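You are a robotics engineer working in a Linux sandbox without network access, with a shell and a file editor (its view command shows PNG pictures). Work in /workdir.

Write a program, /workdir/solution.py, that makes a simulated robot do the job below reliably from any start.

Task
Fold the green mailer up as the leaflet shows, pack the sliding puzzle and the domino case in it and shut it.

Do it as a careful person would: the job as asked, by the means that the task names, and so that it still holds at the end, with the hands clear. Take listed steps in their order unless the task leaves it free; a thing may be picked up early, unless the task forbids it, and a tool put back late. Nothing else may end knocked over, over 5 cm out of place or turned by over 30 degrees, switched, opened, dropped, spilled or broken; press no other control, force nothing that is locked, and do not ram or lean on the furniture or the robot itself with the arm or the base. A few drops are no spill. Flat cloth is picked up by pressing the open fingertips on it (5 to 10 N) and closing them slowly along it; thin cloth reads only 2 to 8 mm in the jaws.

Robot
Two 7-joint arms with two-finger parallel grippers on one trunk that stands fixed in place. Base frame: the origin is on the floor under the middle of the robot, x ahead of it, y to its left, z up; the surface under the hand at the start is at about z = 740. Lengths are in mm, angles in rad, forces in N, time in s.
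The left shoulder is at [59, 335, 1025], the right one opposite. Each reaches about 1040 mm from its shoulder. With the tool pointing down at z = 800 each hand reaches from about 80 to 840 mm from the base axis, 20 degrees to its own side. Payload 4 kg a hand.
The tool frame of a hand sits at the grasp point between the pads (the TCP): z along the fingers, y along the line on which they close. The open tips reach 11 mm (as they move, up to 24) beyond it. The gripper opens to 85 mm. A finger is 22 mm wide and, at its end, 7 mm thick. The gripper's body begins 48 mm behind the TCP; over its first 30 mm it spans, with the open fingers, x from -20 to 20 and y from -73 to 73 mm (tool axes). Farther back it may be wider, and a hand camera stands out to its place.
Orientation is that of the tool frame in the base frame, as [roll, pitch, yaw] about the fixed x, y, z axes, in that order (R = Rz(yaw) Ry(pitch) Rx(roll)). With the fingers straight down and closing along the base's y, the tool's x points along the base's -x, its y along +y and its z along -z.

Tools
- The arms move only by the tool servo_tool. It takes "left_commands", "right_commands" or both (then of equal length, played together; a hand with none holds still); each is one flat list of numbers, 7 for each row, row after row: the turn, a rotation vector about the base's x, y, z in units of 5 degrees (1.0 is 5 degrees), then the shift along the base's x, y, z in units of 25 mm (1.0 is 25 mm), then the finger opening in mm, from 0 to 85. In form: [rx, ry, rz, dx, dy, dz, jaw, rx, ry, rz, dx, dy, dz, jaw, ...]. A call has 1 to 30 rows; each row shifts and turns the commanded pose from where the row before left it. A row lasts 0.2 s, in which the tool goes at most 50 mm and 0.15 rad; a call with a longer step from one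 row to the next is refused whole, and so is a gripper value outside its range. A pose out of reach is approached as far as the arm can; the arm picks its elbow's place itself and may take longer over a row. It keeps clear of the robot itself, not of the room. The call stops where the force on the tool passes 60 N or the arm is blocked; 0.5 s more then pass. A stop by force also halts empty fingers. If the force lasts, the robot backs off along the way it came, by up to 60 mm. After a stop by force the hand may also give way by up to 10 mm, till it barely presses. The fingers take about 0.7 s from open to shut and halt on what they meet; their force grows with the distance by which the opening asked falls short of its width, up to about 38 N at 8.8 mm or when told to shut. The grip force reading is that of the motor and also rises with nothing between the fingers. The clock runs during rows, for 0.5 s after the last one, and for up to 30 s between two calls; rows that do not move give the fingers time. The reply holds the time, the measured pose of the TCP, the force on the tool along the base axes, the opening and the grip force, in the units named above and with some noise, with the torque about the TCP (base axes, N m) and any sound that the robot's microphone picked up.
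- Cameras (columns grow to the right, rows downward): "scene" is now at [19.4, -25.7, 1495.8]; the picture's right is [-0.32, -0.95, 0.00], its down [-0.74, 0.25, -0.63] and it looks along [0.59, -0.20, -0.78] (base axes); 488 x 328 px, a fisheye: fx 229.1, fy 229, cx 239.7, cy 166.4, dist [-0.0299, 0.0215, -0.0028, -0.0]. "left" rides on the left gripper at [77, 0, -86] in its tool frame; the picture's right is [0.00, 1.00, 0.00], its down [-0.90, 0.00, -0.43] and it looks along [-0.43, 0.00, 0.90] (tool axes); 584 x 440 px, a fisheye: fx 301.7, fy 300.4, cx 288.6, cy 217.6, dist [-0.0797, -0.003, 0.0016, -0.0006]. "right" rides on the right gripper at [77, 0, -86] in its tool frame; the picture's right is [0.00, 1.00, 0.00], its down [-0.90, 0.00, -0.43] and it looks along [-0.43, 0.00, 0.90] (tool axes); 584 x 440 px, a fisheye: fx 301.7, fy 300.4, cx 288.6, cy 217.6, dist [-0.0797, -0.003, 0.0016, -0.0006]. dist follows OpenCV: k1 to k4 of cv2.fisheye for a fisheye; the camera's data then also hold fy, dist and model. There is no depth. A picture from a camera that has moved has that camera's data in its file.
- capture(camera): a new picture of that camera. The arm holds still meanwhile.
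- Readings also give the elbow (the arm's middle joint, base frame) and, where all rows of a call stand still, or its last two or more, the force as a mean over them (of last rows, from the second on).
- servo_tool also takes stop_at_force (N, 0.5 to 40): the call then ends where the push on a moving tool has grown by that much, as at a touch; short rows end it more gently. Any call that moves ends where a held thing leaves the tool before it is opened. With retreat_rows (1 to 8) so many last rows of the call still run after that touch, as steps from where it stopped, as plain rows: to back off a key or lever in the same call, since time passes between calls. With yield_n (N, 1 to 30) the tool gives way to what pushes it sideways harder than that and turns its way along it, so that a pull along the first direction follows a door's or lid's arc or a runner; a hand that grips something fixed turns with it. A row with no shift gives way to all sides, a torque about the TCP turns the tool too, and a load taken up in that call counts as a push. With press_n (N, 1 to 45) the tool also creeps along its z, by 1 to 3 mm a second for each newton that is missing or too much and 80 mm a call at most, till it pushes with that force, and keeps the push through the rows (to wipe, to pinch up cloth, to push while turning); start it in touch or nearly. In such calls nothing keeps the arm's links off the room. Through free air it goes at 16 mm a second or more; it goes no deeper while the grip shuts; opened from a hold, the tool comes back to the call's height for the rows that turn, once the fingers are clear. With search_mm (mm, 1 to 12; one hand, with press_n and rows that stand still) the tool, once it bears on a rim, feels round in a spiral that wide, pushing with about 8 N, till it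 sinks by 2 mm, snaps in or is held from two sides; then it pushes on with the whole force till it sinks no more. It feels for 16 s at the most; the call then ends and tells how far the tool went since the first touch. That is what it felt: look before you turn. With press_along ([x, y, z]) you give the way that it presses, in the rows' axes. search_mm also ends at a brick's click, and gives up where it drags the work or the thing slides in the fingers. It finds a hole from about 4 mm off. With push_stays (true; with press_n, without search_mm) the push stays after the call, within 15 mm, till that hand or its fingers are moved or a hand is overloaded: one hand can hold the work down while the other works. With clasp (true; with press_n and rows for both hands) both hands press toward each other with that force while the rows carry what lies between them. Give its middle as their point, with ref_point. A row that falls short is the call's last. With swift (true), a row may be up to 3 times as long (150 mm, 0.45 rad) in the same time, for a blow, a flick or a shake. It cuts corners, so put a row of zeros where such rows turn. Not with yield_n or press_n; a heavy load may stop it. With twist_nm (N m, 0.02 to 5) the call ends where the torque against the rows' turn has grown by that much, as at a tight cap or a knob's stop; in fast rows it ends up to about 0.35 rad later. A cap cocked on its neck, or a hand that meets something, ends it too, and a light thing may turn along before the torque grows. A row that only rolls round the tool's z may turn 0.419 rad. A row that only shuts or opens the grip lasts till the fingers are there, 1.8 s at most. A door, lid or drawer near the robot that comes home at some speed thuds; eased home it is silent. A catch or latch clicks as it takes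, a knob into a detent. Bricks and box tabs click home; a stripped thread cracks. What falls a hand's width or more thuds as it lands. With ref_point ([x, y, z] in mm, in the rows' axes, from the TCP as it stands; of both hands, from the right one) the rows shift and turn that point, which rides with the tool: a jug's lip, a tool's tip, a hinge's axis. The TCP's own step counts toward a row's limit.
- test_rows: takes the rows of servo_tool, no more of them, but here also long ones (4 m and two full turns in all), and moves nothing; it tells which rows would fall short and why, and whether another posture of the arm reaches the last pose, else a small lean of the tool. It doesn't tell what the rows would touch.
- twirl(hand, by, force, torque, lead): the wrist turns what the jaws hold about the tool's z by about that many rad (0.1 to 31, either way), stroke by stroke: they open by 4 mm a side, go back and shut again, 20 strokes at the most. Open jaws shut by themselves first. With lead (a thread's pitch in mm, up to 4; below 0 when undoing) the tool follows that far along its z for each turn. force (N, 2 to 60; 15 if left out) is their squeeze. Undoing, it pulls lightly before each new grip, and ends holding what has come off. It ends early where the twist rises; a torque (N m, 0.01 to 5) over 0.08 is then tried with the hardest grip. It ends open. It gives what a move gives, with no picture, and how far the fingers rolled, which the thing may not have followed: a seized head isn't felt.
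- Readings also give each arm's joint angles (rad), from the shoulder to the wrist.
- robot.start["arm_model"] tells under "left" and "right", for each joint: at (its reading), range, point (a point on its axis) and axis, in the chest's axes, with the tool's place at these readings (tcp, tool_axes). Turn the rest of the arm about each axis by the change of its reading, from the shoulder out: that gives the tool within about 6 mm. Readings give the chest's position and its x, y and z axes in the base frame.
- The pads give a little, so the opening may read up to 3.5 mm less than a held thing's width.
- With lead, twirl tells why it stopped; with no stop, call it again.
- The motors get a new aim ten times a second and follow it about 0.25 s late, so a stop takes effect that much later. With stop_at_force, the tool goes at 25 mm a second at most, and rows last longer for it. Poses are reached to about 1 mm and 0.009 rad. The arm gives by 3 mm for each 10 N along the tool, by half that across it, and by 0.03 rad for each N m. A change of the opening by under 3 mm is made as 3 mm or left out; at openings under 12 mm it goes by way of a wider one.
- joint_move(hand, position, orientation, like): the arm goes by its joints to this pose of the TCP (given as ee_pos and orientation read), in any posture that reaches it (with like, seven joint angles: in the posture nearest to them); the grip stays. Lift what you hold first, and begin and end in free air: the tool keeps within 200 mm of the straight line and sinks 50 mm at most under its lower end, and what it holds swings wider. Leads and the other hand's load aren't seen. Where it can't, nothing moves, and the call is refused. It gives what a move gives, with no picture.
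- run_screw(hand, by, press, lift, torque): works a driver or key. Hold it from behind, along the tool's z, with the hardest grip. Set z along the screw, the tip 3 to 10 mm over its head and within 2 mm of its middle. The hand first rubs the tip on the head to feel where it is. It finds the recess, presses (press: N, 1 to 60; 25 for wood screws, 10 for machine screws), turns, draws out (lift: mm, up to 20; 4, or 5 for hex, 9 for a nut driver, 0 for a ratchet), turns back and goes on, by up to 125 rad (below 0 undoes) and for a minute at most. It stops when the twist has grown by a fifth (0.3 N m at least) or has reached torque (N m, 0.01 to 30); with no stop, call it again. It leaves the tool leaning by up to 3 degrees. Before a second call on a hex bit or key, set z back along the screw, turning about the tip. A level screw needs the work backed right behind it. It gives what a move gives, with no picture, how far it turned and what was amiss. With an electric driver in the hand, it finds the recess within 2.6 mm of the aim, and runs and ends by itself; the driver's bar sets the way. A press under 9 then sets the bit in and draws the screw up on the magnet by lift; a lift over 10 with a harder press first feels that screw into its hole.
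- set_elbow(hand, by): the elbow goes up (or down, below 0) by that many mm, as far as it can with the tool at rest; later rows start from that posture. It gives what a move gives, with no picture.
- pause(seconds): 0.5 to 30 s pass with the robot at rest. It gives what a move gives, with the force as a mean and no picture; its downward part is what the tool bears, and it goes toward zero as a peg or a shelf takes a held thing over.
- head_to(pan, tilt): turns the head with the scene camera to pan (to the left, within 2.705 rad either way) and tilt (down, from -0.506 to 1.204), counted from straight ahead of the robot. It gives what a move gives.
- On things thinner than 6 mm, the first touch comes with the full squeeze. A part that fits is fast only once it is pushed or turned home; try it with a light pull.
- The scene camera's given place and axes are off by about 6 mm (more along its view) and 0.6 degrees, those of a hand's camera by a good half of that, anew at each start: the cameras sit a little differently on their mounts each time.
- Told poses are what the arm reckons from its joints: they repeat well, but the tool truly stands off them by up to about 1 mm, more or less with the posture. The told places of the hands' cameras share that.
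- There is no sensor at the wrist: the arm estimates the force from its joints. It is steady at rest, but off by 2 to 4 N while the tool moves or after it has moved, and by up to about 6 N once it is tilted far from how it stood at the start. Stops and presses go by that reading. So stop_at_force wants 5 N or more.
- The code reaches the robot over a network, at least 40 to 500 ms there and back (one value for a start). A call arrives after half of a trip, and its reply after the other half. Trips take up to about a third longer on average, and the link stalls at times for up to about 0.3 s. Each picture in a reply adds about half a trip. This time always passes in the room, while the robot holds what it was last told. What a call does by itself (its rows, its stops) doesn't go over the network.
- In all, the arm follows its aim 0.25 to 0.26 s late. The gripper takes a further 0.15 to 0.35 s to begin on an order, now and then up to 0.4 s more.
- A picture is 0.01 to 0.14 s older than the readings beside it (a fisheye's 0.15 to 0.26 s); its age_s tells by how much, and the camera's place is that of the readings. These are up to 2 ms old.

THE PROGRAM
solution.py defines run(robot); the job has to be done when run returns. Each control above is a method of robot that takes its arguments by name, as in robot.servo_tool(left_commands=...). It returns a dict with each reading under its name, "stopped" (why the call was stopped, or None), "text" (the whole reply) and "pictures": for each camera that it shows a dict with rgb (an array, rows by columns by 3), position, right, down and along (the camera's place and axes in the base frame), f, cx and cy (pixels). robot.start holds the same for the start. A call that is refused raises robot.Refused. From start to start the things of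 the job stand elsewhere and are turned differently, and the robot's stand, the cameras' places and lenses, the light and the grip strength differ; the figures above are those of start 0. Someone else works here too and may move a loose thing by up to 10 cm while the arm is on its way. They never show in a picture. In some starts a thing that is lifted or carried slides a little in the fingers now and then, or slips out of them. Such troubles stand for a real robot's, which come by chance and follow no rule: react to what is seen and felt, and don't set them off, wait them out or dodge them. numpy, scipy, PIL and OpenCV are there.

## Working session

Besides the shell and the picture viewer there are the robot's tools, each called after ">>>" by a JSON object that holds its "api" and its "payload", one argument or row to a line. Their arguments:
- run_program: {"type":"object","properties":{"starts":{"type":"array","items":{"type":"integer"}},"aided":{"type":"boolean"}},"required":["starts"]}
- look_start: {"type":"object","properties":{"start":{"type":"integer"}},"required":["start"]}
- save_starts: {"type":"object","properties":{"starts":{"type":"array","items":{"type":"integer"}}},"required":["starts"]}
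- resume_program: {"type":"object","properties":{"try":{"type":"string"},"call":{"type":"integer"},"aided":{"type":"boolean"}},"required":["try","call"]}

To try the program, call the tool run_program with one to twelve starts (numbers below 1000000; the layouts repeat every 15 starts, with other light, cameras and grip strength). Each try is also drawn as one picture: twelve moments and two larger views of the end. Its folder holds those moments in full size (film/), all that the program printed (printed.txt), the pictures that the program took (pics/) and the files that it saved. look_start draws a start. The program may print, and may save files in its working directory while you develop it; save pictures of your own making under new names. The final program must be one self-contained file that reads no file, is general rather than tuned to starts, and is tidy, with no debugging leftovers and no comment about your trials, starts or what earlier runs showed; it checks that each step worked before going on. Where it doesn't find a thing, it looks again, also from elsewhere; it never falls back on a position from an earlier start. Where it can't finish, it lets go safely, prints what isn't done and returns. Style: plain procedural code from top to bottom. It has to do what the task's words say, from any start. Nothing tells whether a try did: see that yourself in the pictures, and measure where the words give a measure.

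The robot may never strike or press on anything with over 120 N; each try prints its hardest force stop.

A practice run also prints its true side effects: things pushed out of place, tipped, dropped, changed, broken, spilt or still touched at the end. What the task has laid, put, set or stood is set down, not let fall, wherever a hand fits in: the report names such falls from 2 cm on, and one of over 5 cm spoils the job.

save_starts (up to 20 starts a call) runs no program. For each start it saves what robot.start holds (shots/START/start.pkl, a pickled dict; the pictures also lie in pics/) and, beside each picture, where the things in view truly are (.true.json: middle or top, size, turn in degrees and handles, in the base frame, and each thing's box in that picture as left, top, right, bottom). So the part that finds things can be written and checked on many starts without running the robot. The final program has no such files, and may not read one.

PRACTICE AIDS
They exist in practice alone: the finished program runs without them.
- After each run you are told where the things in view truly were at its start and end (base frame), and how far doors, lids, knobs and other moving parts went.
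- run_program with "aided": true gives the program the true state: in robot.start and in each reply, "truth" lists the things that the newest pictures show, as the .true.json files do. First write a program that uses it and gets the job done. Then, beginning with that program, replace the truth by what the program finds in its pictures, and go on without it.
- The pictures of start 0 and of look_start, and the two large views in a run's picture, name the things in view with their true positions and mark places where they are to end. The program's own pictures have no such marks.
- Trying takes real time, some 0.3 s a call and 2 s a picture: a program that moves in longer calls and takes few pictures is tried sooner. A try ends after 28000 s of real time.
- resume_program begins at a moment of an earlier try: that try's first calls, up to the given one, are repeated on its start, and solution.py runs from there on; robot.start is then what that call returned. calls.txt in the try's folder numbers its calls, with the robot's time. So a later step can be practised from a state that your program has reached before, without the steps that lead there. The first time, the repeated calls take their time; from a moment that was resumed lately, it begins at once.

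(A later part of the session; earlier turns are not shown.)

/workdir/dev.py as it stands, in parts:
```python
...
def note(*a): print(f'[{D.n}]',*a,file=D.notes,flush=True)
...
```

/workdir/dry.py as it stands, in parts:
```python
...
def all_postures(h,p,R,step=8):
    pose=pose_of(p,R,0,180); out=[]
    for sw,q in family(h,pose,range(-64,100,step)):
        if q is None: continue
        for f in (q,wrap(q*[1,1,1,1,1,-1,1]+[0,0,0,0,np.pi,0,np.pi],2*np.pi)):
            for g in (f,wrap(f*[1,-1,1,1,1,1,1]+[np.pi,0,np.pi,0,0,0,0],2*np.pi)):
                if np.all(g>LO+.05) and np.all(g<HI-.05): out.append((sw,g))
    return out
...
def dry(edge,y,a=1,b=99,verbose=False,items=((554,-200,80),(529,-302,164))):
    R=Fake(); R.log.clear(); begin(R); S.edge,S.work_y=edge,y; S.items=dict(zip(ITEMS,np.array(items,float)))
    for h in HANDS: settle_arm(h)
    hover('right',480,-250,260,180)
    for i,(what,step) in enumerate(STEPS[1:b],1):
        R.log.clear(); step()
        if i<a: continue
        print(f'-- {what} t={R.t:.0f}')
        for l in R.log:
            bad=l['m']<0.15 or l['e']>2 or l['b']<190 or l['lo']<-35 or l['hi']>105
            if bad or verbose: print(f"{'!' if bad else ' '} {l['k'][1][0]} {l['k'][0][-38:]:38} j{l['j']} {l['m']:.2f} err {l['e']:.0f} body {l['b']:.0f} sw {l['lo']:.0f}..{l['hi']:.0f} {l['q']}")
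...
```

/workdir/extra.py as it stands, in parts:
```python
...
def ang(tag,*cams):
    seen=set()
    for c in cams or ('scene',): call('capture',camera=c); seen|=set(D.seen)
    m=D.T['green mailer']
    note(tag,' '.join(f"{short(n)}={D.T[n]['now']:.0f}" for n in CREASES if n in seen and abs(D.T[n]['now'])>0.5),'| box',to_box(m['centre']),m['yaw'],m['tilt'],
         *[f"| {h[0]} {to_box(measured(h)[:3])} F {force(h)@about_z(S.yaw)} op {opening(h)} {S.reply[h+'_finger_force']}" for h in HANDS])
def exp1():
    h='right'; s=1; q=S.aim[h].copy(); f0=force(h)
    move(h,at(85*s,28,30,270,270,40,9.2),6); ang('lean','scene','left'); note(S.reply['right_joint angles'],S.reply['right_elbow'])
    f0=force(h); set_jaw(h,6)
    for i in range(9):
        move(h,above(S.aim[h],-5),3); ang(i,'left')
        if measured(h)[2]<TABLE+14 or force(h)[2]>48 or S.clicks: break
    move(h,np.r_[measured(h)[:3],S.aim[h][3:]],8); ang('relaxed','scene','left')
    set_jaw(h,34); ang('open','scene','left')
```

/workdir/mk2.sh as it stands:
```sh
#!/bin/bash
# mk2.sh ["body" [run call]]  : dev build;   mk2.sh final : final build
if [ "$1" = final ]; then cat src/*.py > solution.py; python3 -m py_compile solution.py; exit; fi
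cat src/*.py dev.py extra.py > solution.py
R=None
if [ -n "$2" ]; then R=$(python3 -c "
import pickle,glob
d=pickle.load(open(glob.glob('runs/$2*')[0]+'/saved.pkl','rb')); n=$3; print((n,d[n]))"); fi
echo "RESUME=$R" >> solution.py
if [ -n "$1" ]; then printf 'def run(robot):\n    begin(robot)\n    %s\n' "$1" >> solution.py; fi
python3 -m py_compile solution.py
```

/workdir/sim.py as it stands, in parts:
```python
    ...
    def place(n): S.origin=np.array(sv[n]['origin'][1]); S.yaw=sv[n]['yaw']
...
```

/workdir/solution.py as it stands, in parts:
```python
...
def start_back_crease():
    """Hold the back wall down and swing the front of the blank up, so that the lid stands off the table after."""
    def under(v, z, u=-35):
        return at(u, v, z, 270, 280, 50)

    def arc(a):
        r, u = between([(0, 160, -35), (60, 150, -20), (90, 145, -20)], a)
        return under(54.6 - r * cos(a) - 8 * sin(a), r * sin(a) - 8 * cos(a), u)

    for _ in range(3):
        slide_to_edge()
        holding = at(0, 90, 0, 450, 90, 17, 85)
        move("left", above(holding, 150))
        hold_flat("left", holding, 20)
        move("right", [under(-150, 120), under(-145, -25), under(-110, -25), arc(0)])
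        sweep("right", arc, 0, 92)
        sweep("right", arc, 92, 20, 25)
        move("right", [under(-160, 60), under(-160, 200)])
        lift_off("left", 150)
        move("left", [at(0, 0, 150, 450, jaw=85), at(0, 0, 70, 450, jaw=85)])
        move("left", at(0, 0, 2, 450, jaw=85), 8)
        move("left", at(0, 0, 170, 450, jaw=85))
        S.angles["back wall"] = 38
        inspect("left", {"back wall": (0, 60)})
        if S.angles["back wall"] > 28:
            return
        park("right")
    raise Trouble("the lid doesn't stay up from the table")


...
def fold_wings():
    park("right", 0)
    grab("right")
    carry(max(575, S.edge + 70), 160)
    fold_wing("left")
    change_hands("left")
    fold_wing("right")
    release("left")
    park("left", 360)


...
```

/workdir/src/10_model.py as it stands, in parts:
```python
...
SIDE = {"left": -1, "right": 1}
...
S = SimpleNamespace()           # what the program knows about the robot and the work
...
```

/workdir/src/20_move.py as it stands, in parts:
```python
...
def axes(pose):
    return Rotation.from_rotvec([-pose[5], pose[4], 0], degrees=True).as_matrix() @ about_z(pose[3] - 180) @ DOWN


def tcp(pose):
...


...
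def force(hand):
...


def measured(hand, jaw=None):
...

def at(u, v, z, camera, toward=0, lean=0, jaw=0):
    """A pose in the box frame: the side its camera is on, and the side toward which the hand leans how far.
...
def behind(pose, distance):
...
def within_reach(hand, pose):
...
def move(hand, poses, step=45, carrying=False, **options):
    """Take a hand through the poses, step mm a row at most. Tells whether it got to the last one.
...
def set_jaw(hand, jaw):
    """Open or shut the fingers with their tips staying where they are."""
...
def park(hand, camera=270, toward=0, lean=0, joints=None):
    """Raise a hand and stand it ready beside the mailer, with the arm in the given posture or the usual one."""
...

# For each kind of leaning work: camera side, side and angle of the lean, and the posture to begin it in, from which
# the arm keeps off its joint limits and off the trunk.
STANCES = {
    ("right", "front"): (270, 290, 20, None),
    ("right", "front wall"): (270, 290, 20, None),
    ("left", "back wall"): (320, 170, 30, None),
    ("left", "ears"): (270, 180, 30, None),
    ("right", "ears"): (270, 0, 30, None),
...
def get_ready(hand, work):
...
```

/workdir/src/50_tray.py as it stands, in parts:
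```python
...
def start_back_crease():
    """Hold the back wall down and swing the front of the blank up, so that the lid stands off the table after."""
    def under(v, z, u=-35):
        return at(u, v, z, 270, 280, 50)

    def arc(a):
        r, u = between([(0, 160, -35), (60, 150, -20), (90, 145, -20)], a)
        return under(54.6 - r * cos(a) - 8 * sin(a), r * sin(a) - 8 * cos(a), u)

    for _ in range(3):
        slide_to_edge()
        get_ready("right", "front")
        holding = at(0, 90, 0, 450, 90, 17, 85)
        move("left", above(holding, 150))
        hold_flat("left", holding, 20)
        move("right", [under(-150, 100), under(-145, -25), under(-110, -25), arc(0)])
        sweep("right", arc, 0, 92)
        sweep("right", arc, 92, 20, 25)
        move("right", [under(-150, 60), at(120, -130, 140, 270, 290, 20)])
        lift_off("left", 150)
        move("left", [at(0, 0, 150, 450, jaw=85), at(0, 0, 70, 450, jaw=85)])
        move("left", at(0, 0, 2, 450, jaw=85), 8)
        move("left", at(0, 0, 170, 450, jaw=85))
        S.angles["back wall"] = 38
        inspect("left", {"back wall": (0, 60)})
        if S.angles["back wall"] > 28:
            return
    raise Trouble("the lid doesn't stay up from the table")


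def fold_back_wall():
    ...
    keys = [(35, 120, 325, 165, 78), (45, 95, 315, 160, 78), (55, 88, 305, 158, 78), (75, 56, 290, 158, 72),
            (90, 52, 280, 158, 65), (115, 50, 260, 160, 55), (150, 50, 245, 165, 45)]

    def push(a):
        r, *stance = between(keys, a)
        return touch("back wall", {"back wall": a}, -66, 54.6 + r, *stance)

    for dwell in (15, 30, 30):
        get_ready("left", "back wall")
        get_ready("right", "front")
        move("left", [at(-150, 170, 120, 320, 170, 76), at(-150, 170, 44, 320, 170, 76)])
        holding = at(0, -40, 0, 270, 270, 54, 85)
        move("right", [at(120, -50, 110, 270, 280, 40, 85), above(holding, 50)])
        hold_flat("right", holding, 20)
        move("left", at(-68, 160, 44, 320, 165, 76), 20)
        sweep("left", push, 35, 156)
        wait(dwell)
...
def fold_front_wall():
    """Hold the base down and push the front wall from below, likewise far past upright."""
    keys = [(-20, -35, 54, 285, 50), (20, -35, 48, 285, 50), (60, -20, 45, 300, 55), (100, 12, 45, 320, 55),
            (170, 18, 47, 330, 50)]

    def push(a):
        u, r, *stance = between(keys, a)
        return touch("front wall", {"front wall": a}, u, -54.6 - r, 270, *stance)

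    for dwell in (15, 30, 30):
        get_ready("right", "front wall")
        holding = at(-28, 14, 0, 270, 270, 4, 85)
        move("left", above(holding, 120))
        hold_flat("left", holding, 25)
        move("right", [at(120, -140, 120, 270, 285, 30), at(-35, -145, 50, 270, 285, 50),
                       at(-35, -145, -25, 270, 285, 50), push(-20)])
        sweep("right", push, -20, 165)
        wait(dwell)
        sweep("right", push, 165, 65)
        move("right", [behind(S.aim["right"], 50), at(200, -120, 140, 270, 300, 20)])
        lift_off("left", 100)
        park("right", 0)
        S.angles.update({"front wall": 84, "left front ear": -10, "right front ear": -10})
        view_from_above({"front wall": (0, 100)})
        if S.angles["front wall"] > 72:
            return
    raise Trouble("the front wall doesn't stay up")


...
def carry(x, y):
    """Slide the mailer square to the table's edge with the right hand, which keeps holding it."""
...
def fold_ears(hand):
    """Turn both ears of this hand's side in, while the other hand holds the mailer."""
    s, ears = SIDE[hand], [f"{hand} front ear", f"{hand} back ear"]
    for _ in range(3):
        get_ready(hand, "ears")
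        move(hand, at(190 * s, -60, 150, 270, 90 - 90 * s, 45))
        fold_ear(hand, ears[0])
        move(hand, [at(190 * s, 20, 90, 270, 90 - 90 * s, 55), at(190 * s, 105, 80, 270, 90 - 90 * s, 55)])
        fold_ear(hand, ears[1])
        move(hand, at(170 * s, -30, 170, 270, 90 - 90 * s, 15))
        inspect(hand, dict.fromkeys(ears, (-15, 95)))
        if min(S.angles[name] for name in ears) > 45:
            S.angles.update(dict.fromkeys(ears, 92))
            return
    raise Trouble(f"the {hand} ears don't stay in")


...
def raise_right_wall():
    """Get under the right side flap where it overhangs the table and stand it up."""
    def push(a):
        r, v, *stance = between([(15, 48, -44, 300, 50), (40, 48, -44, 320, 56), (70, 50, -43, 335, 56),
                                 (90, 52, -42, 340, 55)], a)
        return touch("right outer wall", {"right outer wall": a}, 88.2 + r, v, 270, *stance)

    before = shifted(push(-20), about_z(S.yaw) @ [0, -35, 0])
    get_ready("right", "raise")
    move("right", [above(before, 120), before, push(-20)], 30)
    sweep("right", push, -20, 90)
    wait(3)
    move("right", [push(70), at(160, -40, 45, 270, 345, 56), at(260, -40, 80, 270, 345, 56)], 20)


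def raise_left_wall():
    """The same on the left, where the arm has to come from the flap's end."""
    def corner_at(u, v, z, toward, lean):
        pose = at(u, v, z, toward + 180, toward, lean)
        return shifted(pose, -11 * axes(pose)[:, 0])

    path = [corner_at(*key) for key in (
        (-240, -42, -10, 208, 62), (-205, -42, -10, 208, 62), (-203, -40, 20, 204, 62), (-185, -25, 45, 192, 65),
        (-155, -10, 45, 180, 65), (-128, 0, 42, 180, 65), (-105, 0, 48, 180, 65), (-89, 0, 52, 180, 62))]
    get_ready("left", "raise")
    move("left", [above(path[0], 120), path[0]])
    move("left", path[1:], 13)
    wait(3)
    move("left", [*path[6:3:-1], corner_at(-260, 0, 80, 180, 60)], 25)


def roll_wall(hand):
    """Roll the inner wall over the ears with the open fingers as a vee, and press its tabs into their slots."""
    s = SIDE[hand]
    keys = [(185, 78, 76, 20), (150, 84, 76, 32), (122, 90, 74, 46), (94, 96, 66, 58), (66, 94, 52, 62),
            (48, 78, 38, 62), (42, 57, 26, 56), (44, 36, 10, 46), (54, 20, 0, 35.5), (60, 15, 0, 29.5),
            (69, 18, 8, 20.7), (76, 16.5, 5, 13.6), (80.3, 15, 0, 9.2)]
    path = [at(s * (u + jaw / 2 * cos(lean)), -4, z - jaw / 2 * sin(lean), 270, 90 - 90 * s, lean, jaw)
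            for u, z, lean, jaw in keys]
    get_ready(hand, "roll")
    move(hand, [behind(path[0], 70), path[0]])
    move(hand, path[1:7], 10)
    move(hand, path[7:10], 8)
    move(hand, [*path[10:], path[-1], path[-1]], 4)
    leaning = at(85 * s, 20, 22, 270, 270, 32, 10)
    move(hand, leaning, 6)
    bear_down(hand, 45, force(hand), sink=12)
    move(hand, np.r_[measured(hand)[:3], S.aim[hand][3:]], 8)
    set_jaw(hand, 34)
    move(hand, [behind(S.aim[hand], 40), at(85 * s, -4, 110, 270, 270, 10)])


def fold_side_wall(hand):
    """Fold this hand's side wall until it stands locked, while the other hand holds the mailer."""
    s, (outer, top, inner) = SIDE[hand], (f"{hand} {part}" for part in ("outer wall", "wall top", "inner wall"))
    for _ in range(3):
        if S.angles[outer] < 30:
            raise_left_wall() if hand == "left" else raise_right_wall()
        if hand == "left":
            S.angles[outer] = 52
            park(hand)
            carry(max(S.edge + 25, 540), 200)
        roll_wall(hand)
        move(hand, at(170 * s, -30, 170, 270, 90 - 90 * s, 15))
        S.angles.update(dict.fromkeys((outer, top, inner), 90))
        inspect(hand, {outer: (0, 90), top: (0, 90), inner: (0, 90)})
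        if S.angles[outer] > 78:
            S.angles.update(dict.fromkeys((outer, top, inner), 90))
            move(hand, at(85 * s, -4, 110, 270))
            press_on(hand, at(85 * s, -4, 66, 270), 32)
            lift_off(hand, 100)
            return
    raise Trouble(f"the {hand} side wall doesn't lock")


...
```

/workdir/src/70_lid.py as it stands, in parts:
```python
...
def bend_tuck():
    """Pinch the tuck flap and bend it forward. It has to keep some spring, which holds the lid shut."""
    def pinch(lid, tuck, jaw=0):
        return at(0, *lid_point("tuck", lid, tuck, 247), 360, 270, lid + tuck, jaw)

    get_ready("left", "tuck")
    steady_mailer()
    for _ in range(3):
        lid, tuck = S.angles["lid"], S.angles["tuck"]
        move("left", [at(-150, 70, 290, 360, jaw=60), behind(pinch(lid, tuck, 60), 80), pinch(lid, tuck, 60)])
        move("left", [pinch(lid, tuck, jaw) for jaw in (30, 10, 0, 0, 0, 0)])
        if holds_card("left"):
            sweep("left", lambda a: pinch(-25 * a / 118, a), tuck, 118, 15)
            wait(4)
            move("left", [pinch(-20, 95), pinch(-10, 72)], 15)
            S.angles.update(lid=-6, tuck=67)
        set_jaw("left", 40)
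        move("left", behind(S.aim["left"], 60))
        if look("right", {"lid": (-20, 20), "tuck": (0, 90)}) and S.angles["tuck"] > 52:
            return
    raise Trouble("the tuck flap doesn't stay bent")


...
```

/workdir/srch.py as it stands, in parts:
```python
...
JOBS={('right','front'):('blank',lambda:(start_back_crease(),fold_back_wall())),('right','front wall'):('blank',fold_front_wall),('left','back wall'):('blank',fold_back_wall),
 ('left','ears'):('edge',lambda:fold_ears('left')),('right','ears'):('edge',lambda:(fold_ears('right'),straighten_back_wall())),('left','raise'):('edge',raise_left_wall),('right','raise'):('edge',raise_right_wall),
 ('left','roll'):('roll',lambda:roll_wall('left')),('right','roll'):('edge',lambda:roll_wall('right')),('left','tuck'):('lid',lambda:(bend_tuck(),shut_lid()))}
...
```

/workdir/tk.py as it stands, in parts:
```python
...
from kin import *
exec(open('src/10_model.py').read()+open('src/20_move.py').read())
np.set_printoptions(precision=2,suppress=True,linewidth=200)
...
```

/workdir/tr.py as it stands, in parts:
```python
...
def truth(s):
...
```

```bash
cd /workdir && cat > srch2.py <<'E'
from srch import *
import srch
def go(key,stance,place=None,n=3,flip=True):
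    STANCES[key]=(*stance,None); old=srch.setup
    def setup2(e,y,k):
        R=old(e,y,k)
        if place: S.origin[:2]=place[:2]; S.yaw=place[2]
        return R
    srch.setup=setup2; setup2(440,215,JOBS[key][0]); p=within_reach(key[0],at(SIDE[key[0]]*300,10,240,*stance))
    C=[(sw,g.round(1).tolist()) for sw,g in all_postures(key[0],tcp(p),axes(p),12) if g[1]>0 and sw>-30 and (flip or g[5]>0)]
    with Pool() as P: res=P.map(score,[(key,g) for _,g in C])
    srch.setup=old; print('==',key,stance,place)
    for (sw,_),(m,t) in sorted(zip(C,res),key=lambda a:-a[1][0])[:n]: print('  ',sw,t,flush=True)
if __name__=='__main__':
    for st in ((270,300,25),(270,330,40)): go(('right','raise'),st)
    for pl in ((540,100,-90),(540,150,-90),(540,230,-90),(600,120,-90),(540,200,-105),(560,150,-110),(540,200,-75)): go(('left','roll'),(270,180,40),pl,2,False)
    for pl in ((540,200,-90),(540,150,-90),(540,200,-75)): go(('left','roll'),(270,180,10),pl,2,False)
    for pl in (None,(480,120,-90),(540,100,-90),(435,200,-105),(435,200,-75)): go(('right','roll'),(270,0,30),pl,3,False)
E
time OMP_NUM_THREADS=1 timeout 550 python3 srch2.py
```

```text
== ('right', 'raise') (270, 300, 25) None
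   56 [-0.4, 0.7, -1.6, 1.9, -2.0, -1.1, -1.5] margin j7 0.04 (park) err 0 body 127 sw -9..69
   68 [-0.4, 0.9, -1.8, 1.9, -1.9, -1.3, -1.6] margin j7 0.04 (raise_right_wall) err 0 body 127 sw -10..71
   92 [-0.3, 1.2, -2.0, 1.9, -1.7, -1.7, -1.7] margin j7 0.04 (park) err 0 body 127 sw -8..90
== ('right', 'raise') (270, 330, 40) None
   32 [-0.8, 0.5, -1.3, 2.1, 0.1, 0.4, 2.7] margin j4 0.04 (raise_right_wall) err 0 body 102 sw -6..31
   80 [-0.7, 1.1, -1.9, 2.1, -1.8, -0.9, -1.5] margin j7 0.04 (park) err 0 body 140 sw 0..73
   92 [-0.7, 1.2, -2.0, 2.1, -1.7, -1.1, -1.6] margin j7 0.04 (park) err 0 body 127 sw -8..86
== ('left', 'roll') (270, 180, 40) (540, 100, -90)
   -16 [-0.3, 0.7, 0.4, 1.2, -0.8, 1.7, -2.4] margin j7 0.13 (roll_wall) err 0 body 234 sw -36..5
   -28 [-0.2, 0.8, 0.7, 1.2, -0.9, 1.8, -2.3] margin j6 0.10 (roll_wall) err 0 body 224 sw -37..24
== ('left', 'roll') (270, 180, 40) (540, 150, -90)
   -16 [-0.4, 0.8, 0.4, 1.1, -0.8, 1.8, -2.3] margin j6 0.12 (roll_wall) err 0 body 259 sw -34..14
   -4 [-0.5, 0.8, 0.1, 1.1, -0.6, 1.7, -2.4] margin j7 0.08 (roll_wall) err 0 body 282 sw -26..7
== ('left', 'roll') (270, 180, 40) (540, 230, -90)
   8 [-0.8, 0.9, -0.1, 0.8, -0.4, 1.8, -2.5] margin j7 0.07 (roll_wall) err 0 body 339 sw -15..18
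   44 [-1.0, 1.0, -0.9, 0.8, 0.1, 1.8, -2.8] margin j7 0.05 (roll_wall) err 0 body 342 sw -13..58
== ('left', 'roll') (270, 180, 40) (600, 120, -90)
   -16 [-0.4, 0.9, 0.4, 0.9, -0.8, 1.8, -2.5] margin j7 0.13 (roll_wall) err 0 body 272 sw -37..3
   -28 [-0.3, 0.9, 0.6, 0.9, -1.0, 1.9, -2.4] margin j6 0.05 (roll_wall) err 20 body 269 sw -39..-15
== ('left', 'roll') (270, 180, 40) (540, 200, -105)
== ('left', 'roll') (270, 180, 40) (560, 150, -110)
== ('left', 'roll') (270, 180, 40) (540, 200, -75)
   -16 [-0.5, 0.6, 0.5, 1.5, -0.8, 1.7, -2.3] margin j7 0.14 (roll_wall) err 0 body 314 sw -28..17
   -28 [-0.4, 0.7, 0.8, 1.5, -0.9, 1.8, -2.2] margin j6 0.11 (roll_wall) err 0 body 241 sw -38..17
== ('left', 'roll') (270, 180, 10) (540, 200, -90)
   -4 [-0.4, 0.6, 0.1, 1.2, -0.2, 1.4, -2.6] margin j7 0.08 (roll_wall) err 0 body 321 sw -20..14
   20 [-0.7, 0.6, -0.5, 1.2, 0.1, 1.4, -2.9] margin j7 0.08 (roll_wall) err 0 body 321 sw -20..43
== ('left', 'roll') (270, 180, 10) (540, 150, -90)
   -16 [-0.1, 0.6, 0.5, 1.3, -0.4, 1.4, -2.6] margin j6 0.17 (roll_wall) err 0 body 264 sw -32..10
   8 [-0.5, 0.6, -0.2, 1.3, -0.1, 1.4, -2.8] margin j7 0.06 (roll_wall) err 0 body 286 sw -25..29
== ('left', 'roll') (270, 180, 10) (540, 200, -75)
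   -28 [0.1, 0.5, 1.0, 1.6, -0.6, 1.4, -2.5] margin j6 0.14 (roll_wall) err 0 body 242 sw -37..17
   -16 [-0.1, 0.4, 0.6, 1.6, -0.4, 1.3, -2.6] margin j7 0.11 (roll_wall) err 0 body 252 sw -37..5
== ('right', 'roll') (270, 0, 30) None
   68 [-0.6, 1.0, -1.6, 1.7, 0.7, 1.1, 2.1] margin j2 0.24 (roll_wall) err 1 body 220 sw 10..106
   80 [-0.6, 1.1, -1.8, 1.7, 0.9, 1.2, 2.0] margin j2 0.13 (roll_wall) err 0 body 282 sw 46..115
   56 [-0.6, 0.8, -1.5, 1.7, 0.5, 1.0, 2.3] margin j7 0.13 (roll_wall) err 0 body 174 sw -6..96
== ('right', 'roll') (270, 0, 30) (480, 120, -90)
   68 [-0.8, 1.0, -1.6, 1.7, 0.6, 1.2, 2.4] margin j7 0.18 (roll_wall) err 0 body 278 sw 10..101
   80 [-0.8, 1.1, -1.8, 1.7, 0.8, 1.3, 2.2] margin j2 0.13 (roll_wall) err 0 body 305 sw 40..113
   56 [-0.8, 0.8, -1.4, 1.7, 0.4, 1.1, 2.5] margin j7 0.10 (roll_wall) err 0 body 239 sw -1..96
== ('right', 'roll') (270, 0, 30) (540, 100, -90)
   80 [-0.7, 1.1, -1.7, 1.4, 0.8, 1.4, 2.4] margin j2 0.18 (roll_wall) err 0 body 361 sw 36..111
   92 [-0.7, 1.2, -1.8, 1.5, 0.9, 1.5, 2.3] margin j2 0.10 (roll_wall) err 0 body 363 sw 51..119
   32 [-0.6, 0.7, -0.9, 1.5, -0.0, 1.1, 3.0] margin j7 0.07 (roll_wall) err 0 body 308 sw 13..100
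== ('right', 'roll') (270, 0, 30) (435, 200, -105)
   44 [-0.9, 0.6, -1.7, 2.1, 0.4, 0.7, 1.9] margin j4 0.05 (roll_wall) err 12 body 36 sw -36..72
   32 [-0.9, 0.4, -1.6, 2.1, 0.1, 0.6, 2.2] margin j7 0.04 (roll_wall) err 12 body 32 sw -38..75
   68 [-0.8, 0.9, -1.9, 2.1, 0.9, 0.9, 1.5] margin j2 0.04 (roll_wall) err 12 body 292 sw 63..113
== ('right', 'roll') (270, 0, 30) (435, 200, -75)
   80 [-0.5, 1.1, -1.7, 1.4, 0.8, 1.4, 2.4] margin j7 0.17 (roll_wall) err 0 body 295 sw 37..111
   68 [-0.5, 1.0, -1.5, 1.4, 0.6, 1.3, 2.6] margin j7 0.11 (roll_wall) err 0 body 292 sw 27..106
   92 [-0.4, 1.2, -1.8, 1.4, 0.9, 1.5, 2.3] margin j2 0.11 (roll_wall) err 0 body 295 sw 52..119
real	0m15.483s
user	0m19.672s
sys	0m0.429s
```

```bash
cd /workdir && cat tr.py | head -20; python3 - <<'E'
from tr import truth
for s in range(15):
    T=truth(s); print(s,[(n[:6],[round(x) for x in T[n]['centre'][:2]],round(T[n]['yaw'])) for n in ('green mailer','sliding puzzle','domino case','order board') if n in T], T.get('order board',{}).get('size'))
E
```

```text
import json,sys,numpy as np,pickle
def truth(s):
    T={}
    for c in ['scene','left','right']:
        for t in json.load(open(f'shots/{s}/pics/000_{c}.true.json'))['things']:
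            T[t['name']]=t
    return T
if __name__=='__main__':
  for s in range(15):
    T=truth(s)
    d=pickle.load(open(f'shots/{s}/start.pkl','rb'))
    print(s,[(k[:6],T[k]['centre'],T[k]['size'],T[k]['yaw']) for k in ['green mailer','sliding puzzle','domino case'] if k in T], T['green mailer inside']['size'],d['chest position'])
  names=set()
  for s in range(15): names|=set(truth(s))
  print(names)
  for s in [0,1,2]:
    T=truth(s); m=T['green mailer']; a=np.radians(m['yaw']); R=np.array([[np.cos(a),-np.sin(a)],[np.sin(a),np.cos(a)]]); c=np.array(m['centre'][:2])
    for k,t in T.items():
        if 'pivot' in t:
            f=lambda p: np.round(R.T@(np.array(p[:2])-c),1)
0 [('green ', [533, 84], -123), ('slidin', [554, -200], 170), ('domino', [528, -302], 163), ('order ', [540, -253], 166)] [85.0, 200.0, 5.0]
1 [('green ', [618, 292], -48), ('slidin', [552, -87], -97), ('domino', [655, -106], -104), ('order ', [606, -97], -101)] [85.0, 200.0, 5.0]
2 [('green ', [534, 79], -69), ('slidin', [510, -245], -151), ('domino', [554, -340], -158), ('order ', [533, -295], -155)] [85.0, 200.0, 5.0]
3 [('green ', [529, 142], -67), ('slidin', [551, -152], 159), ('domino', [505, -247], 152), ('order ', [527, -202], 155)] [85.0, 200.0, 5.0]
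4 [('green ', [556, 120], -83), ('slidin', [480, -189], -114), ('domino', [573, -239], -121), ('order ', [529, -215], -118)] [85.0, 200.0, 5.0]
5 [('green ', [559, 70], -116), ('slidin', [611, -271], 89), ('domino', [506, -262], 82), ('order ', [556, -266], 85)] [85.0, 200.0, 5.0]
6 [('green ', [618, 194], -84), ('slidin', [571, -150], -158), ('domino', [604, -250], -165), ('order ', [589, -202], -162)] [85.0, 200.0, 5.0]
7 [('green ', [541, 113], -112), ('slidin', [622, -147], 113), ('domino', [523, -182], 106), ('order ', [570, -165], 109)] [85.0, 200.0, 5.0]
8 [('green ', [595, 27], -83), ('slidin', [648, -266], 168), ('domino', [620, -367], 161), ('order ', [633, -319], 164)] [85.0, 200.0, 5.0]
9 [('green ', [612, 146], -85), ('slidin', [639, -201], -71), ('domino', [740, -174], -78)] None
10 [('green ', [570, 78], -84), ('slidin', [645, -267], -89), ('domino', [749, -273], -96), ('order ', [699, -270], -93)] [85.0, 200.0, 5.0]
11 [('green ', [519, 85], -102), ('slidin', [687, -239], 12), ('domino', [672, -135], 5), ('order ', [679, -185], 8)] [85.0, 200.0, 5.0]
12 [('green ', [545, 236], -81), ('slidin', [526, -179], 21), ('domino', [495, -79], 14)] None
13 [('green ', [593, 260], -105), ('slidin', [735, -13], -144), ('domino', [790, -102], -151)] None
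14 [('green ', [592, 217], -112), ('slidin', [663, -59], 158), ('domino', [617, -153], 151), ('order ', [639, -108], 154)] [85.0, 200.0, 5.0]
```

```bash
cd /workdir && python3 - <<'E'
import re
p='src/20_move.py'; s=open(p).read()
s=s[:s.index('# For each kind of leaning work')]+'''# How a hand is parked for leaning work: its camera's side, the side and angle of its lean, and the posture from
# which the arm gets through that work clear of its joint limits and of the trunk.
FROM_FRONT = (270, 290, 20, [-0.2, 1.1, -1.6, 1.2, 1.3, 1.5, 2.5])
FROM_SIDE = {"left": (270, 180, 10, [-0.1, 0.6, 0.5, 1.3, -0.4, 1.4, -2.6]),
             "right": (270, 0, 30, [-0.6, 1.0, -1.6, 1.7, 0.7, 1.1, 2.1])}
BEHIND_LID = (320, 170, 30, [-1.6, 0.9, -1.6, 1.6, 0.4, 1.4, 1.8])
AT_FLAP_END = (388, 208, 40, [-1.4, 0.7, -0.9, 1.5, -0.2, 1.2, 1.8])


'''
open(p,'w').write(s)
p='src/50_tray.py'; s=open(p).read()
for a,b in {'get_ready("right", "front")':'park("right", *FROM_FRONT)','get_ready("right", "front wall")':'park("right", *FROM_FRONT)','get_ready("left", "back wall")':'park("left", *BEHIND_LID)',
 'get_ready(hand, "ears")':'park(hand, *FROM_SIDE[hand])','get_ready(hand, "roll")':'park(hand, *FROM_SIDE[hand])','get_ready("right", "raise")':'park("right")','get_ready("left", "raise")':'park("left", *AT_FLAP_END)',
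 'carry(max(S.edge + 25, 540), 200)':'carry(max(S.edge + 25, 540), 150)'}.items():
    assert a in s,a; s=s.replace(a,b)
open(p,'w').write(s)
p='src/70_lid.py'; s=open(p).read(); s=s.replace('get_ready("left", "tuck")','park("left", 360)'); open(p,'w').write(s)
E
sed -i "s/l\['m'\]<0.15 or l\['e'\]>2 or l\['b'\]<190 or l\['lo'\]<-35 or l\['hi'\]>105/l['m']<0.1 or l['e']>2 or l['b']<170 or l['lo']<-38 or l['hi']>110/" dry.py
for a in "410 200" "410 250" "460 220" "510 200"; do echo "#### $a"; python3 dry.py $a | grep -v '^--'; done
```

```text
#### 410 200
! r start_back_crease                      j4 0.37 err 0 body 124 sw 54..78 [-0.0, 1.0, -1.5, 1.9, 1.3, 1.1, 1.7]
! r fold_front_wall                        j4 0.21 err 0 body 140 sw 33..78 [-0.2, 0.7, -1.2, 1.9, 1.0, 0.7, 2.1]
! l fold_ears>park                         j7 0.04 err 0 body 418 sw 22..39 [-1.2, 0.6, -1.2, 1.6, 0.6, 1.4, 3.0]
! r fold_side_wall>raise_right_wall        j5 0.03 err 0 body 140 sw 6..64 [-0.7, 1.2, -1.1, 2.4, 3.0, 0.3, 0.3]
! r roll_wall>park                         j4 0.09 err 0 body 389 sw 17..58 [-0.5, 0.3, -0.9, 1.9, 2.9, -0.8, -0.2]
#### 410 250
! r start_back_crease                      j4 0.53 err 0 body 142 sw 55..77 [0.1, 1.0, -1.4, 1.8, 1.4, 1.2, 1.7]
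! r fold_front_wall                        j5 0.31 err 0 body 151 sw 43..77 [-0.1, 0.8, -1.2, 1.8, 1.1, 0.9, 2.0]
! l fold_ears>park                         j7 0.08 err 0 body 452 sw 33..54 [-1.3, 0.8, -1.4, 1.5, 0.8, 1.5, 3.0]
! r fold_side_wall>raise_right_wall        j5 0.04 err 0 body 127 sw 7..61 [-0.5, 1.2, -1.1, 2.4, 3.0, 0.5, 0.2]
! r change_hands>grab                      j7 0.09 err 0 body 314 sw 28..33 [0.6, 1.0, -0.7, 1.4, 0.6, 0.7, -3.0]
! l raise_left_wall>park                   j7 0.08 err 0 body 500 sw 54..54 [-1.3, 0.8, -1.4, 1.5, 0.8, 1.5, 3.0]
! l park>swing                             j7 0.08 err 0 body 491 sw 33..54 [-1.3, 0.8, -1.4, 1.5, 0.8, 1.5, 3.0]
#### 460 220
! l fold_ears>park                         j7 0.05 err 0 body 439 sw 27..45 [-1.0, 0.7, -1.2, 1.4, 0.7, 1.4, 3.0]
! r fold_side_wall>raise_right_wall        j5 0.03 err 0 body 181 sw 4..60 [-0.6, 1.2, -1.1, 2.3, 3.0, 0.2, 0.3]
! r roll_wall>park                         j5 0.08 err 0 body 392 sw 18..57 [-0.3, 0.4, -0.7, 1.7, 3.0, -0.8, -0.3]
#### 510 200
! l fold_ears>park                         j7 0.04 err 0 body 449 sw 30..42 [-0.9, 0.7, -1.1, 1.3, 0.6, 1.5, 3.0]
! r fold_side_wall>raise_right_wall        j5 0.03 err 0 body 234 sw 4..59 [-0.7, 1.2, -1.1, 2.1, 3.0, 0.0, 0.3]
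! r roll_wall>park                         j5 0.07 err 0 body 398 sw 18..55 [-0.2, 0.5, -0.6, 1.6, 3.0, -0.9, -0.2]
! l raise_left_wall>park                   j7 0.07 err 0 body 486 sw 44..44 [-0.9, 0.8, -1.1, 1.3, 0.7, 1.5, 3.0]
! l park>swing                             j7 0.06 err 0 body 486 sw 34..44 [-0.9, 0.8, -1.1, 1.3, 0.7, 1.5, 3.0]
```

```bash
cd /workdir && python3 - <<'E'
p='src/50_tray.py'; s=open(p).read()
a=s.index('    leaning = at(85 * s, 20'); b=s.index('def fold_side_wall(')
s=s[:a]+'''    move(hand, at(85 * s, 30, 22, 270, 270, 32, 10), 6)
    unloaded = force(hand)
    set_jaw(hand, 6)
    bear_down(hand, 48, unloaded, sink=11)
    move(hand, np.r_[measured(hand)[:3], S.aim[hand][3:]], 8)
    set_jaw(hand, 34)
    move(hand, [behind(S.aim[hand], 40), at(85 * s, -4, 110, 270, 270, 10, 34)])


'''+s[b:]
open(p,'w').write(s)
s=open('extra.py').read()
s=s[:s.index('def exp1')]+'''_bear=bear_down
def bear_down(hand,push,*a,**k):
    other='left' if hand=='right' else 'right'
    if push>40: ang('before','scene',other)
    _bear(hand,push,*a,**k)
    if push>40: ang('after','scene',other); note(S.reply[hand+'_joint angles'],S.reply[hand+'_elbow'])
'''
open('extra.py','w').write(s)
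E
./mk2.sh "steps(5,8)" 045_start0 171
```

```text
(no output)
```

>>> {"api": "resume_program", "payload": {
  "try": "045_start0",
  "call": 171,
  "aided": true
}}

```text
start 0: the program ran to its end; ended at 732 s after 186 calls; force stops 0; side effects: none; picture: runs/048_start0/film.png
truly, at the start (base frame, mm): green mailer middle [533.0, 84.0, 741.0], turned -123.0 degrees; sliding puzzle middle [554.0, -200.0, 754.0], turned 170.0 degrees; green mailer inside top [536.0, 82.0, 743.0], turned -123.0 degrees; domino case middle [528.0, -302.0, 754.0], turned 163.0 degrees; order board middle [540.0, -253.0, 742.0], turned 166.0 degrees; green mailer left front ear middle [521.0, 221.0, 741.0], turned to -0.0 degrees (shut 90.0, open 0.0); green mailer front wall middle [461.0, 131.0, 741.0], turned to 0.0 degrees (shut 90.0, open 0.0); green mailer left outer wall middle [598.0, 184.0, 741.0], turned to -0.0 degrees (shut 90.0, open 0.0); green mailer left wall top middle [617.0, 214.0, 741.0], turned to 0.0 degrees (shut 90.0, open 0.0); green mailer left inner wall middle [636.0, 242.0, 741.0], turned to 0.0 degrees (shut 90.0, open 0.0); green mailer right inner wall middle [430.0, -75.0, 741.0], turned to 0.0 degrees (shut 90.0, open 0.0); green mailer right back ear middle [544.0, -54.0, 741.0], turned to 0.0 degrees (shut 90.0, open 0.0); green mailer right lid wing middle [621.0, -93.0, 741.0], turned to 0.0 degrees (shut 90.0, open 0.0); green mailer right wall top middle [448.0, -46.0, 741.0], turned to 0.0 degrees (shut 90.0, open 0.0); green mailer left back ear middle [663.0, 129.0, 741.0], turned to 0.0 degrees (shut 90.0, open 0.0); green mailer right front ear middle [402.0, 39.0, 741.0], turned to -0.0 degrees (shut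 90.0, open 0.0)
truly, at the end (base frame, mm): green mailer middle [491.0, 196.0, 741.0], turned -90.0 degrees; sliding puzzle middle [496.0, 164.0, 752.0], turned -90.0 degrees; green mailer inside top [495.0, 196.0, 743.0], turned -90.0 degrees; domino case middle [497.0, 235.0, 752.0], turned -89.0 degrees; green mailer lid middle [548.0, 196.0, 857.0], turned to -1.2 degrees (shut 90.0, open 0.0); green mailer tuck flap middle [551.0, 196.0, 938.0], turned to -0.0 degrees (shut 90.0, open 0.0); green mailer right wall top middle [491.0, 111.0, 805.0], turned to 85.1 degrees (shut 90.0, open 0.0); green mailer right lid wing middle [547.0, 96.0, 858.0], turned to 0.0 degrees (shut 90.0, open 0.0); green mailer front wall middle [437.0, 197.0, 773.0], turned to 89.6 degrees (shut 90.0, open 0.0); green mailer left wall top middle [492.0, 281.0, 804.0], turned to 92.9 degrees (shut 90.0, open 0.0); green mailer back wall middle [546.0, 196.0, 773.0], turned to 89.4 degrees (shut 90.0, open 0.0); green mailer left lid wing middle [548.0, 296.0, 858.0], turned to 1.2 degrees (shut 90.0, open 0.0); green mailer right inner wall middle [491.0, 115.0, 774.0], turned to 94.3 degrees (shut 90.0, open 0.0); green mailer right outer wall middle [491.0, 108.0, 773.0], turned to 89.6 degrees (shut 90.0, open 0.0); green mailer left inner wall middle [492.0, 278.0, 773.0], turned to 86.4 degrees (shut 90.0, open 0.0); green mailer left outer wall middle [492.0, 285.0, 773.0], turned to 89.6 degrees (shut 90.0, open 0.0)
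truly, parts that move: green mailer left front ear turns from 90 (shut) to 0 (open) degrees: -0 at the start, -38 to 161.2 on the way, 89.5 at the end; green mailer front wall turns from 90 (shut) to 0 (open) degrees: 0 at the start, 0 to 149.3 on the way, 89.6 at the end; green mailer left outer wall turns from 90 (shut) to 0 (open) degrees: -0 at the start, -0 to 90.4 on the way, 89.6 at the end; green mailer left wall top turns from 90 (shut) to 0 (open) degrees: 0 at the start, -0.5 to 99.2 on the way, 92.9 at the end; green mailer left inner wall turns from 90 (shut) to 0 (open) degrees: 0 at the start, 0 to 105.4 on the way, 86.4 at the end; green mailer right inner wall turns from 90 (shut) to 0 (open) degrees: 0 at the start, -0.1 to 118.7 on the way, 94.3 at the end; green mailer right back ear turns from 90 (shut) to 0 (open) degrees: 0 at the start, -13.1 to 158.9 on the way, 89.5 at the end; green mailer right lid wing turns from 90 (shut) to 0 (open) degrees: 0 at the start, 0 to 0.1 on the way, 0 at the end
```

```bash
cd /workdir && cat $(ls -d runs/* | tail -1)/notes.txt | cut -c1-260
```

```text
[171] ===== fold the side walls t 383.0
[184]   ! roll_wall stopped in row 4 (right hand): the held thing left the tool; the commanded pose is now the measured one
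[188] before fw=89 bw=82 lfe=92 lbe=92 rfe=90 rbe=90 row=90 rwt=61 riw=119 | box [0.8 3.8 2. ] -89.0 0 | l [-22.3 -52.4  30.2] F [ 0.2 -0.1  0.9] op 3.1 33.0 | r [85.4 29.6 22. ] F [-0.4 -1.5 -0.7] op 9.2 19.9
[198] after fw=89 bw=82 lfe=92 lbe=92 rfe=90 rbe=90 row=90 rwt=72 riw=108 | box [-0.2  3.8  2. ] -88.0 0 | l [-22.6 -52.3  30.3] F [ 0.5  0.5 -0.5] op 3.1 33.3 | r [84.7 31.  12.8] F [ 2.3 -4.1 44.1] op 9.6 20.6
[198] [0.948, 0.892, -0.237, 1.691, 1.302, 0.703, 0.99] [255.1, -67.7, 1290.0]
[203] fold_side_wall>inspect r True 0.21 [434.8 200. ] -88.3 err [-1.  -1.1] 0.7 fw=90/90 bw=82/82 lfe=92/92 lbe=93/92 rfe=92/90 rbe=92/90 row=89/90 rwt=90/70 riw=90/109
[209]   ! bear_down heard: click, click
[221] grab>inspect r True 0.81 [435.9 201.8] -89.1 err [-2.8 -0. ] -0.1 fw=91/90 bw=88/88 lfe=92/92 lbe=93/92 rfe=92/90 rbe=92/90 row=90/90 rwt=90/85 riw=90/94
[235] carry>inspect l True 0.87 [539.9 146.6] -89.6 err [0.4 0.9] 0.4 fw=90/90 bw=88/88 lfe=92/92 lbe=93/92 low=45/45 rfe=92 rbe=92/90 row=88/90 rwt=90/85 riw=90/94
[242]   ! roll_wall stopped in row 7 (left hand): the held thing left the tool; the commanded pose is now the measured one
[244]   ! roll_wall stopped in row 7 (left hand): the held thing left the tool; the commanded pose is now the measured one
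[248] before fw=89 bw=88 lfe=90 lbe=90 low=90 lwt=78 liw=102 lw=1 rfe=90 rbe=90 row=90 rwt=85 riw=94 | box [0.7 3.1 3. ] -91.0 0 | l [-84.2  29.1  21.3] F [ 0.4 -6.1  1.2] op 9.6 12.0 | r [ 18.1 -52.1  30.7] F [1.  2.8 1.4] op 2.9 33.0
[250]   ! bear_down heard: click, click
[256] after fw=89 bw=89 lfe=90 lbe=90 low=90 lwt=90 liw=91 lw=1 rfe=90 row=90 rwt=85 riw=94 | box [1.7 4.1 2. ] -91.0 0 | l [-83.1  31.1  10. ] F [-0.2 -7.9 35.6] op 9.6 11.6 | r [ 18.8 -51.9  29.8] F [-1.2  2.7  0.7] op 2.9 33.2
[256] [0.134, 0.747, -0.215, 2.197, -0.686, -0.45, -2.679] [343.0, 296.9, 1333.9]
[261] fold_side_wall>inspect l True 0.92 [542.2 146.9] -89.9 err [0.1 1.2] 0.1 fw=90/90 bw=88/89 lfe=92/90 lbe=93 low=89/90 lwt=90/89 liw=90/90 rfe=92/90 rbe=92 row=88/90 rwt=90/85 riw=90/94
[270] ===== pack the sliding puzzle t 594.0
[273] carry>inspect l True 0.88 [491.9 197.7] -89.8 err [-1.7 -0.1] 0.2 fw=90/90 bw=88/89 lfe=92/90 lbe=93 low=89/90 lwt=90/93 liw=90/86 rfe=92/90 rbe=92 row=89/90 rwt=90/85 riw=90/94
[279] item sliding puzzle 0.91 [ 553.5 -199.    80.5] err [-0.5  1.   0.5] z 754.0 tilt 0
[281] item sliding puzzle 0.93 [ 553.5 -199.    80.5] err [-0.5  1.   0.5] z 754.0 tilt 0
[284]   ! feel_down stopped in row 9 (right hand): the force on the tool changed by as much as was asked; the commanded pose now l
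[284] feel 5.1 [ 0.4 -0.2  3.4] 77.2
[288] item sliding puzzle 0.95 [501.6 -49.2   0. ] err [-1.4  1.8  0. ] z 793.0 tilt 0
[289]   ! carry_in stopped in row 5 (right hand): the held thing left the tool; the commanded pose is now the measured one
[291] in_box>inspect r True 0.96 [493.1 198.9] -90.2 err [-2.9  2.1] -0.2 fw=89/90 bw=89/89 lfe=92 lbe=93 low=89/90 lwt=90/93 liw=90/86 rfe=92 rbe=92 row=89/90 rwt=90/85 riw=90/94
[292] item sliding puzzle -0.00 None ([492.0, -5.0, 749.0], 0, True)
[294] item sliding puzzle 0.92 [490.6  -5.    1. ] err [-1.4 -0.   0. ] z 749.0 tilt 0
[296] item sliding puzzle 0.93 [490.6  -4.    1. ] err [-1.4  1.   0. ] z 749.0 tilt 0
[298] item sliding puzzle 0.94 [488.6  -4.    1. ] err [-3.4  1.   0. ] z 749.0 tilt 0
[301] feel -0.2 [-0.3 -1.4  6.1] 78.8
[304]   ! carry_in stopped in row 9 (right hand): the held thing left the tool; the commanded pose is now the measured one
[306] in_box>inspect r True 0.97 [491.8 198.6] -90.1 err [-2.6  0.8] -0.1 fw=89/90 bw=89/89 lfe=92 lbe=93 low=90/90 lwt=90/93 liw=90/86 rfe=92 rbe=92 row=89/90 rwt=90/85 riw=90/94
[307] item sliding puzzle -0.00 None ([508.0, -78.0, 749.0], 0, True)
[309] item sliding puzzle 0.93 [507.  -77.5  -4. ] err [-1.   0.5  0. ] z 749.0 tilt 0
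[311] item sliding puzzle 0.92 [507.1 -76.5  -4. ] err [-0.9  1.5  0. ] z 749.0 tilt 0
[313] item sliding puzzle 0.92 [505.1 -76.5  -4. ] err [-2.9  1.5  0. ] z 749.0 tilt 0
[316] feel -0.1 [-0.8 -0.6  7.6] 78.8
[320] item sliding puzzle 0.95 [503.2 -48.4   0. ] err [-1.8  1.6  0. ] z 794.0 tilt 0
[323]   ! feel_down stopped in row 10 (right hand): the force on the tool changed by as much as was asked; the commanded pose now 
[323] feel 2.0 [ 0.5 -1.1  1.4] 55.9
[328] in_box>inspect r True 0.96 [491.7 197.9] -90.0 err [-1.9  0.7] -0.0 fw=89/90 bw=89/89 lfe=92 lbe=93 low=90/90 lwt=90/93 liw=90/86 rfe=92 rbe=92 row=89/90 rwt=90/85 riw=90/94
[329] item sliding puzzle 0.93 [494.7 187.9   0. ] err [-1.3  1.9  0. ] z 752.0 tilt 0
[334] in_box>inspect r True 0.96 [492.1 198.1] -90.1 err [-2.1  1.1] -0.1 fw=88/90 bw=89/89 lfe=92 lbe=93 low=90/90 lwt=90/93 liw=90/86 rfe=92 rbe=92 row=88/90 rwt=90/85 riw=90/94
[335] item sliding puzzle 0.92 [496.1 165.1   0. ] err [0.1 1.1 0. ] z 752.0 tilt 0
[335] ===== pack the domino case t 693.5
[337] item domino case 0.98 [ 529.4 -300.8  164. ] err [1.4 1.2 1. ] z 754.0 tilt 0
[339] item domino case 0.94 [ 528.1 -301.5  163. ] err [0.1 0.5 0. ] z 754.0 tilt 0
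[342]   ! feel_down stopped in row 10 (right hand): the force on the tool changed by as much as was asked; the commanded pose now 
[342] feel 4.8 [-0.9  0.6  0.8] 64.8
[346] item domino case 0.93 [500.8 -48.9 270. ] err [-0.2  2.1  0. ] z 794.0 tilt 0
[349] feel 1.7 [-0.4 -0.8  4.9] 42.0
[354] in_box>inspect r True 0.97 [491.9 198.4] -89.8 err [-2.4  0.9] 0.2 fw=88/90 bw=90/89 lfe=92 lbe=93 low=91/90 lwt=90/93 liw=90/86 rfe=92 rbe=92 row=88/90 rwt=90/85 riw=90/94
[355] item domino case 0.93 [496.8 236.4 271. ] err [-0.2  1.4  0. ] z 752.0 tilt 0
[356] end [491.9 198.4] -89.8 err [-2.4  0.9] 0.2 fw=88/90 bw=90/89 lfe=92 lbe=93 low=91/90 lwt=90/93 liw=90/86 rfe=92 rbe=92 row=88/90 rwt=90/85 riw=90/94
```

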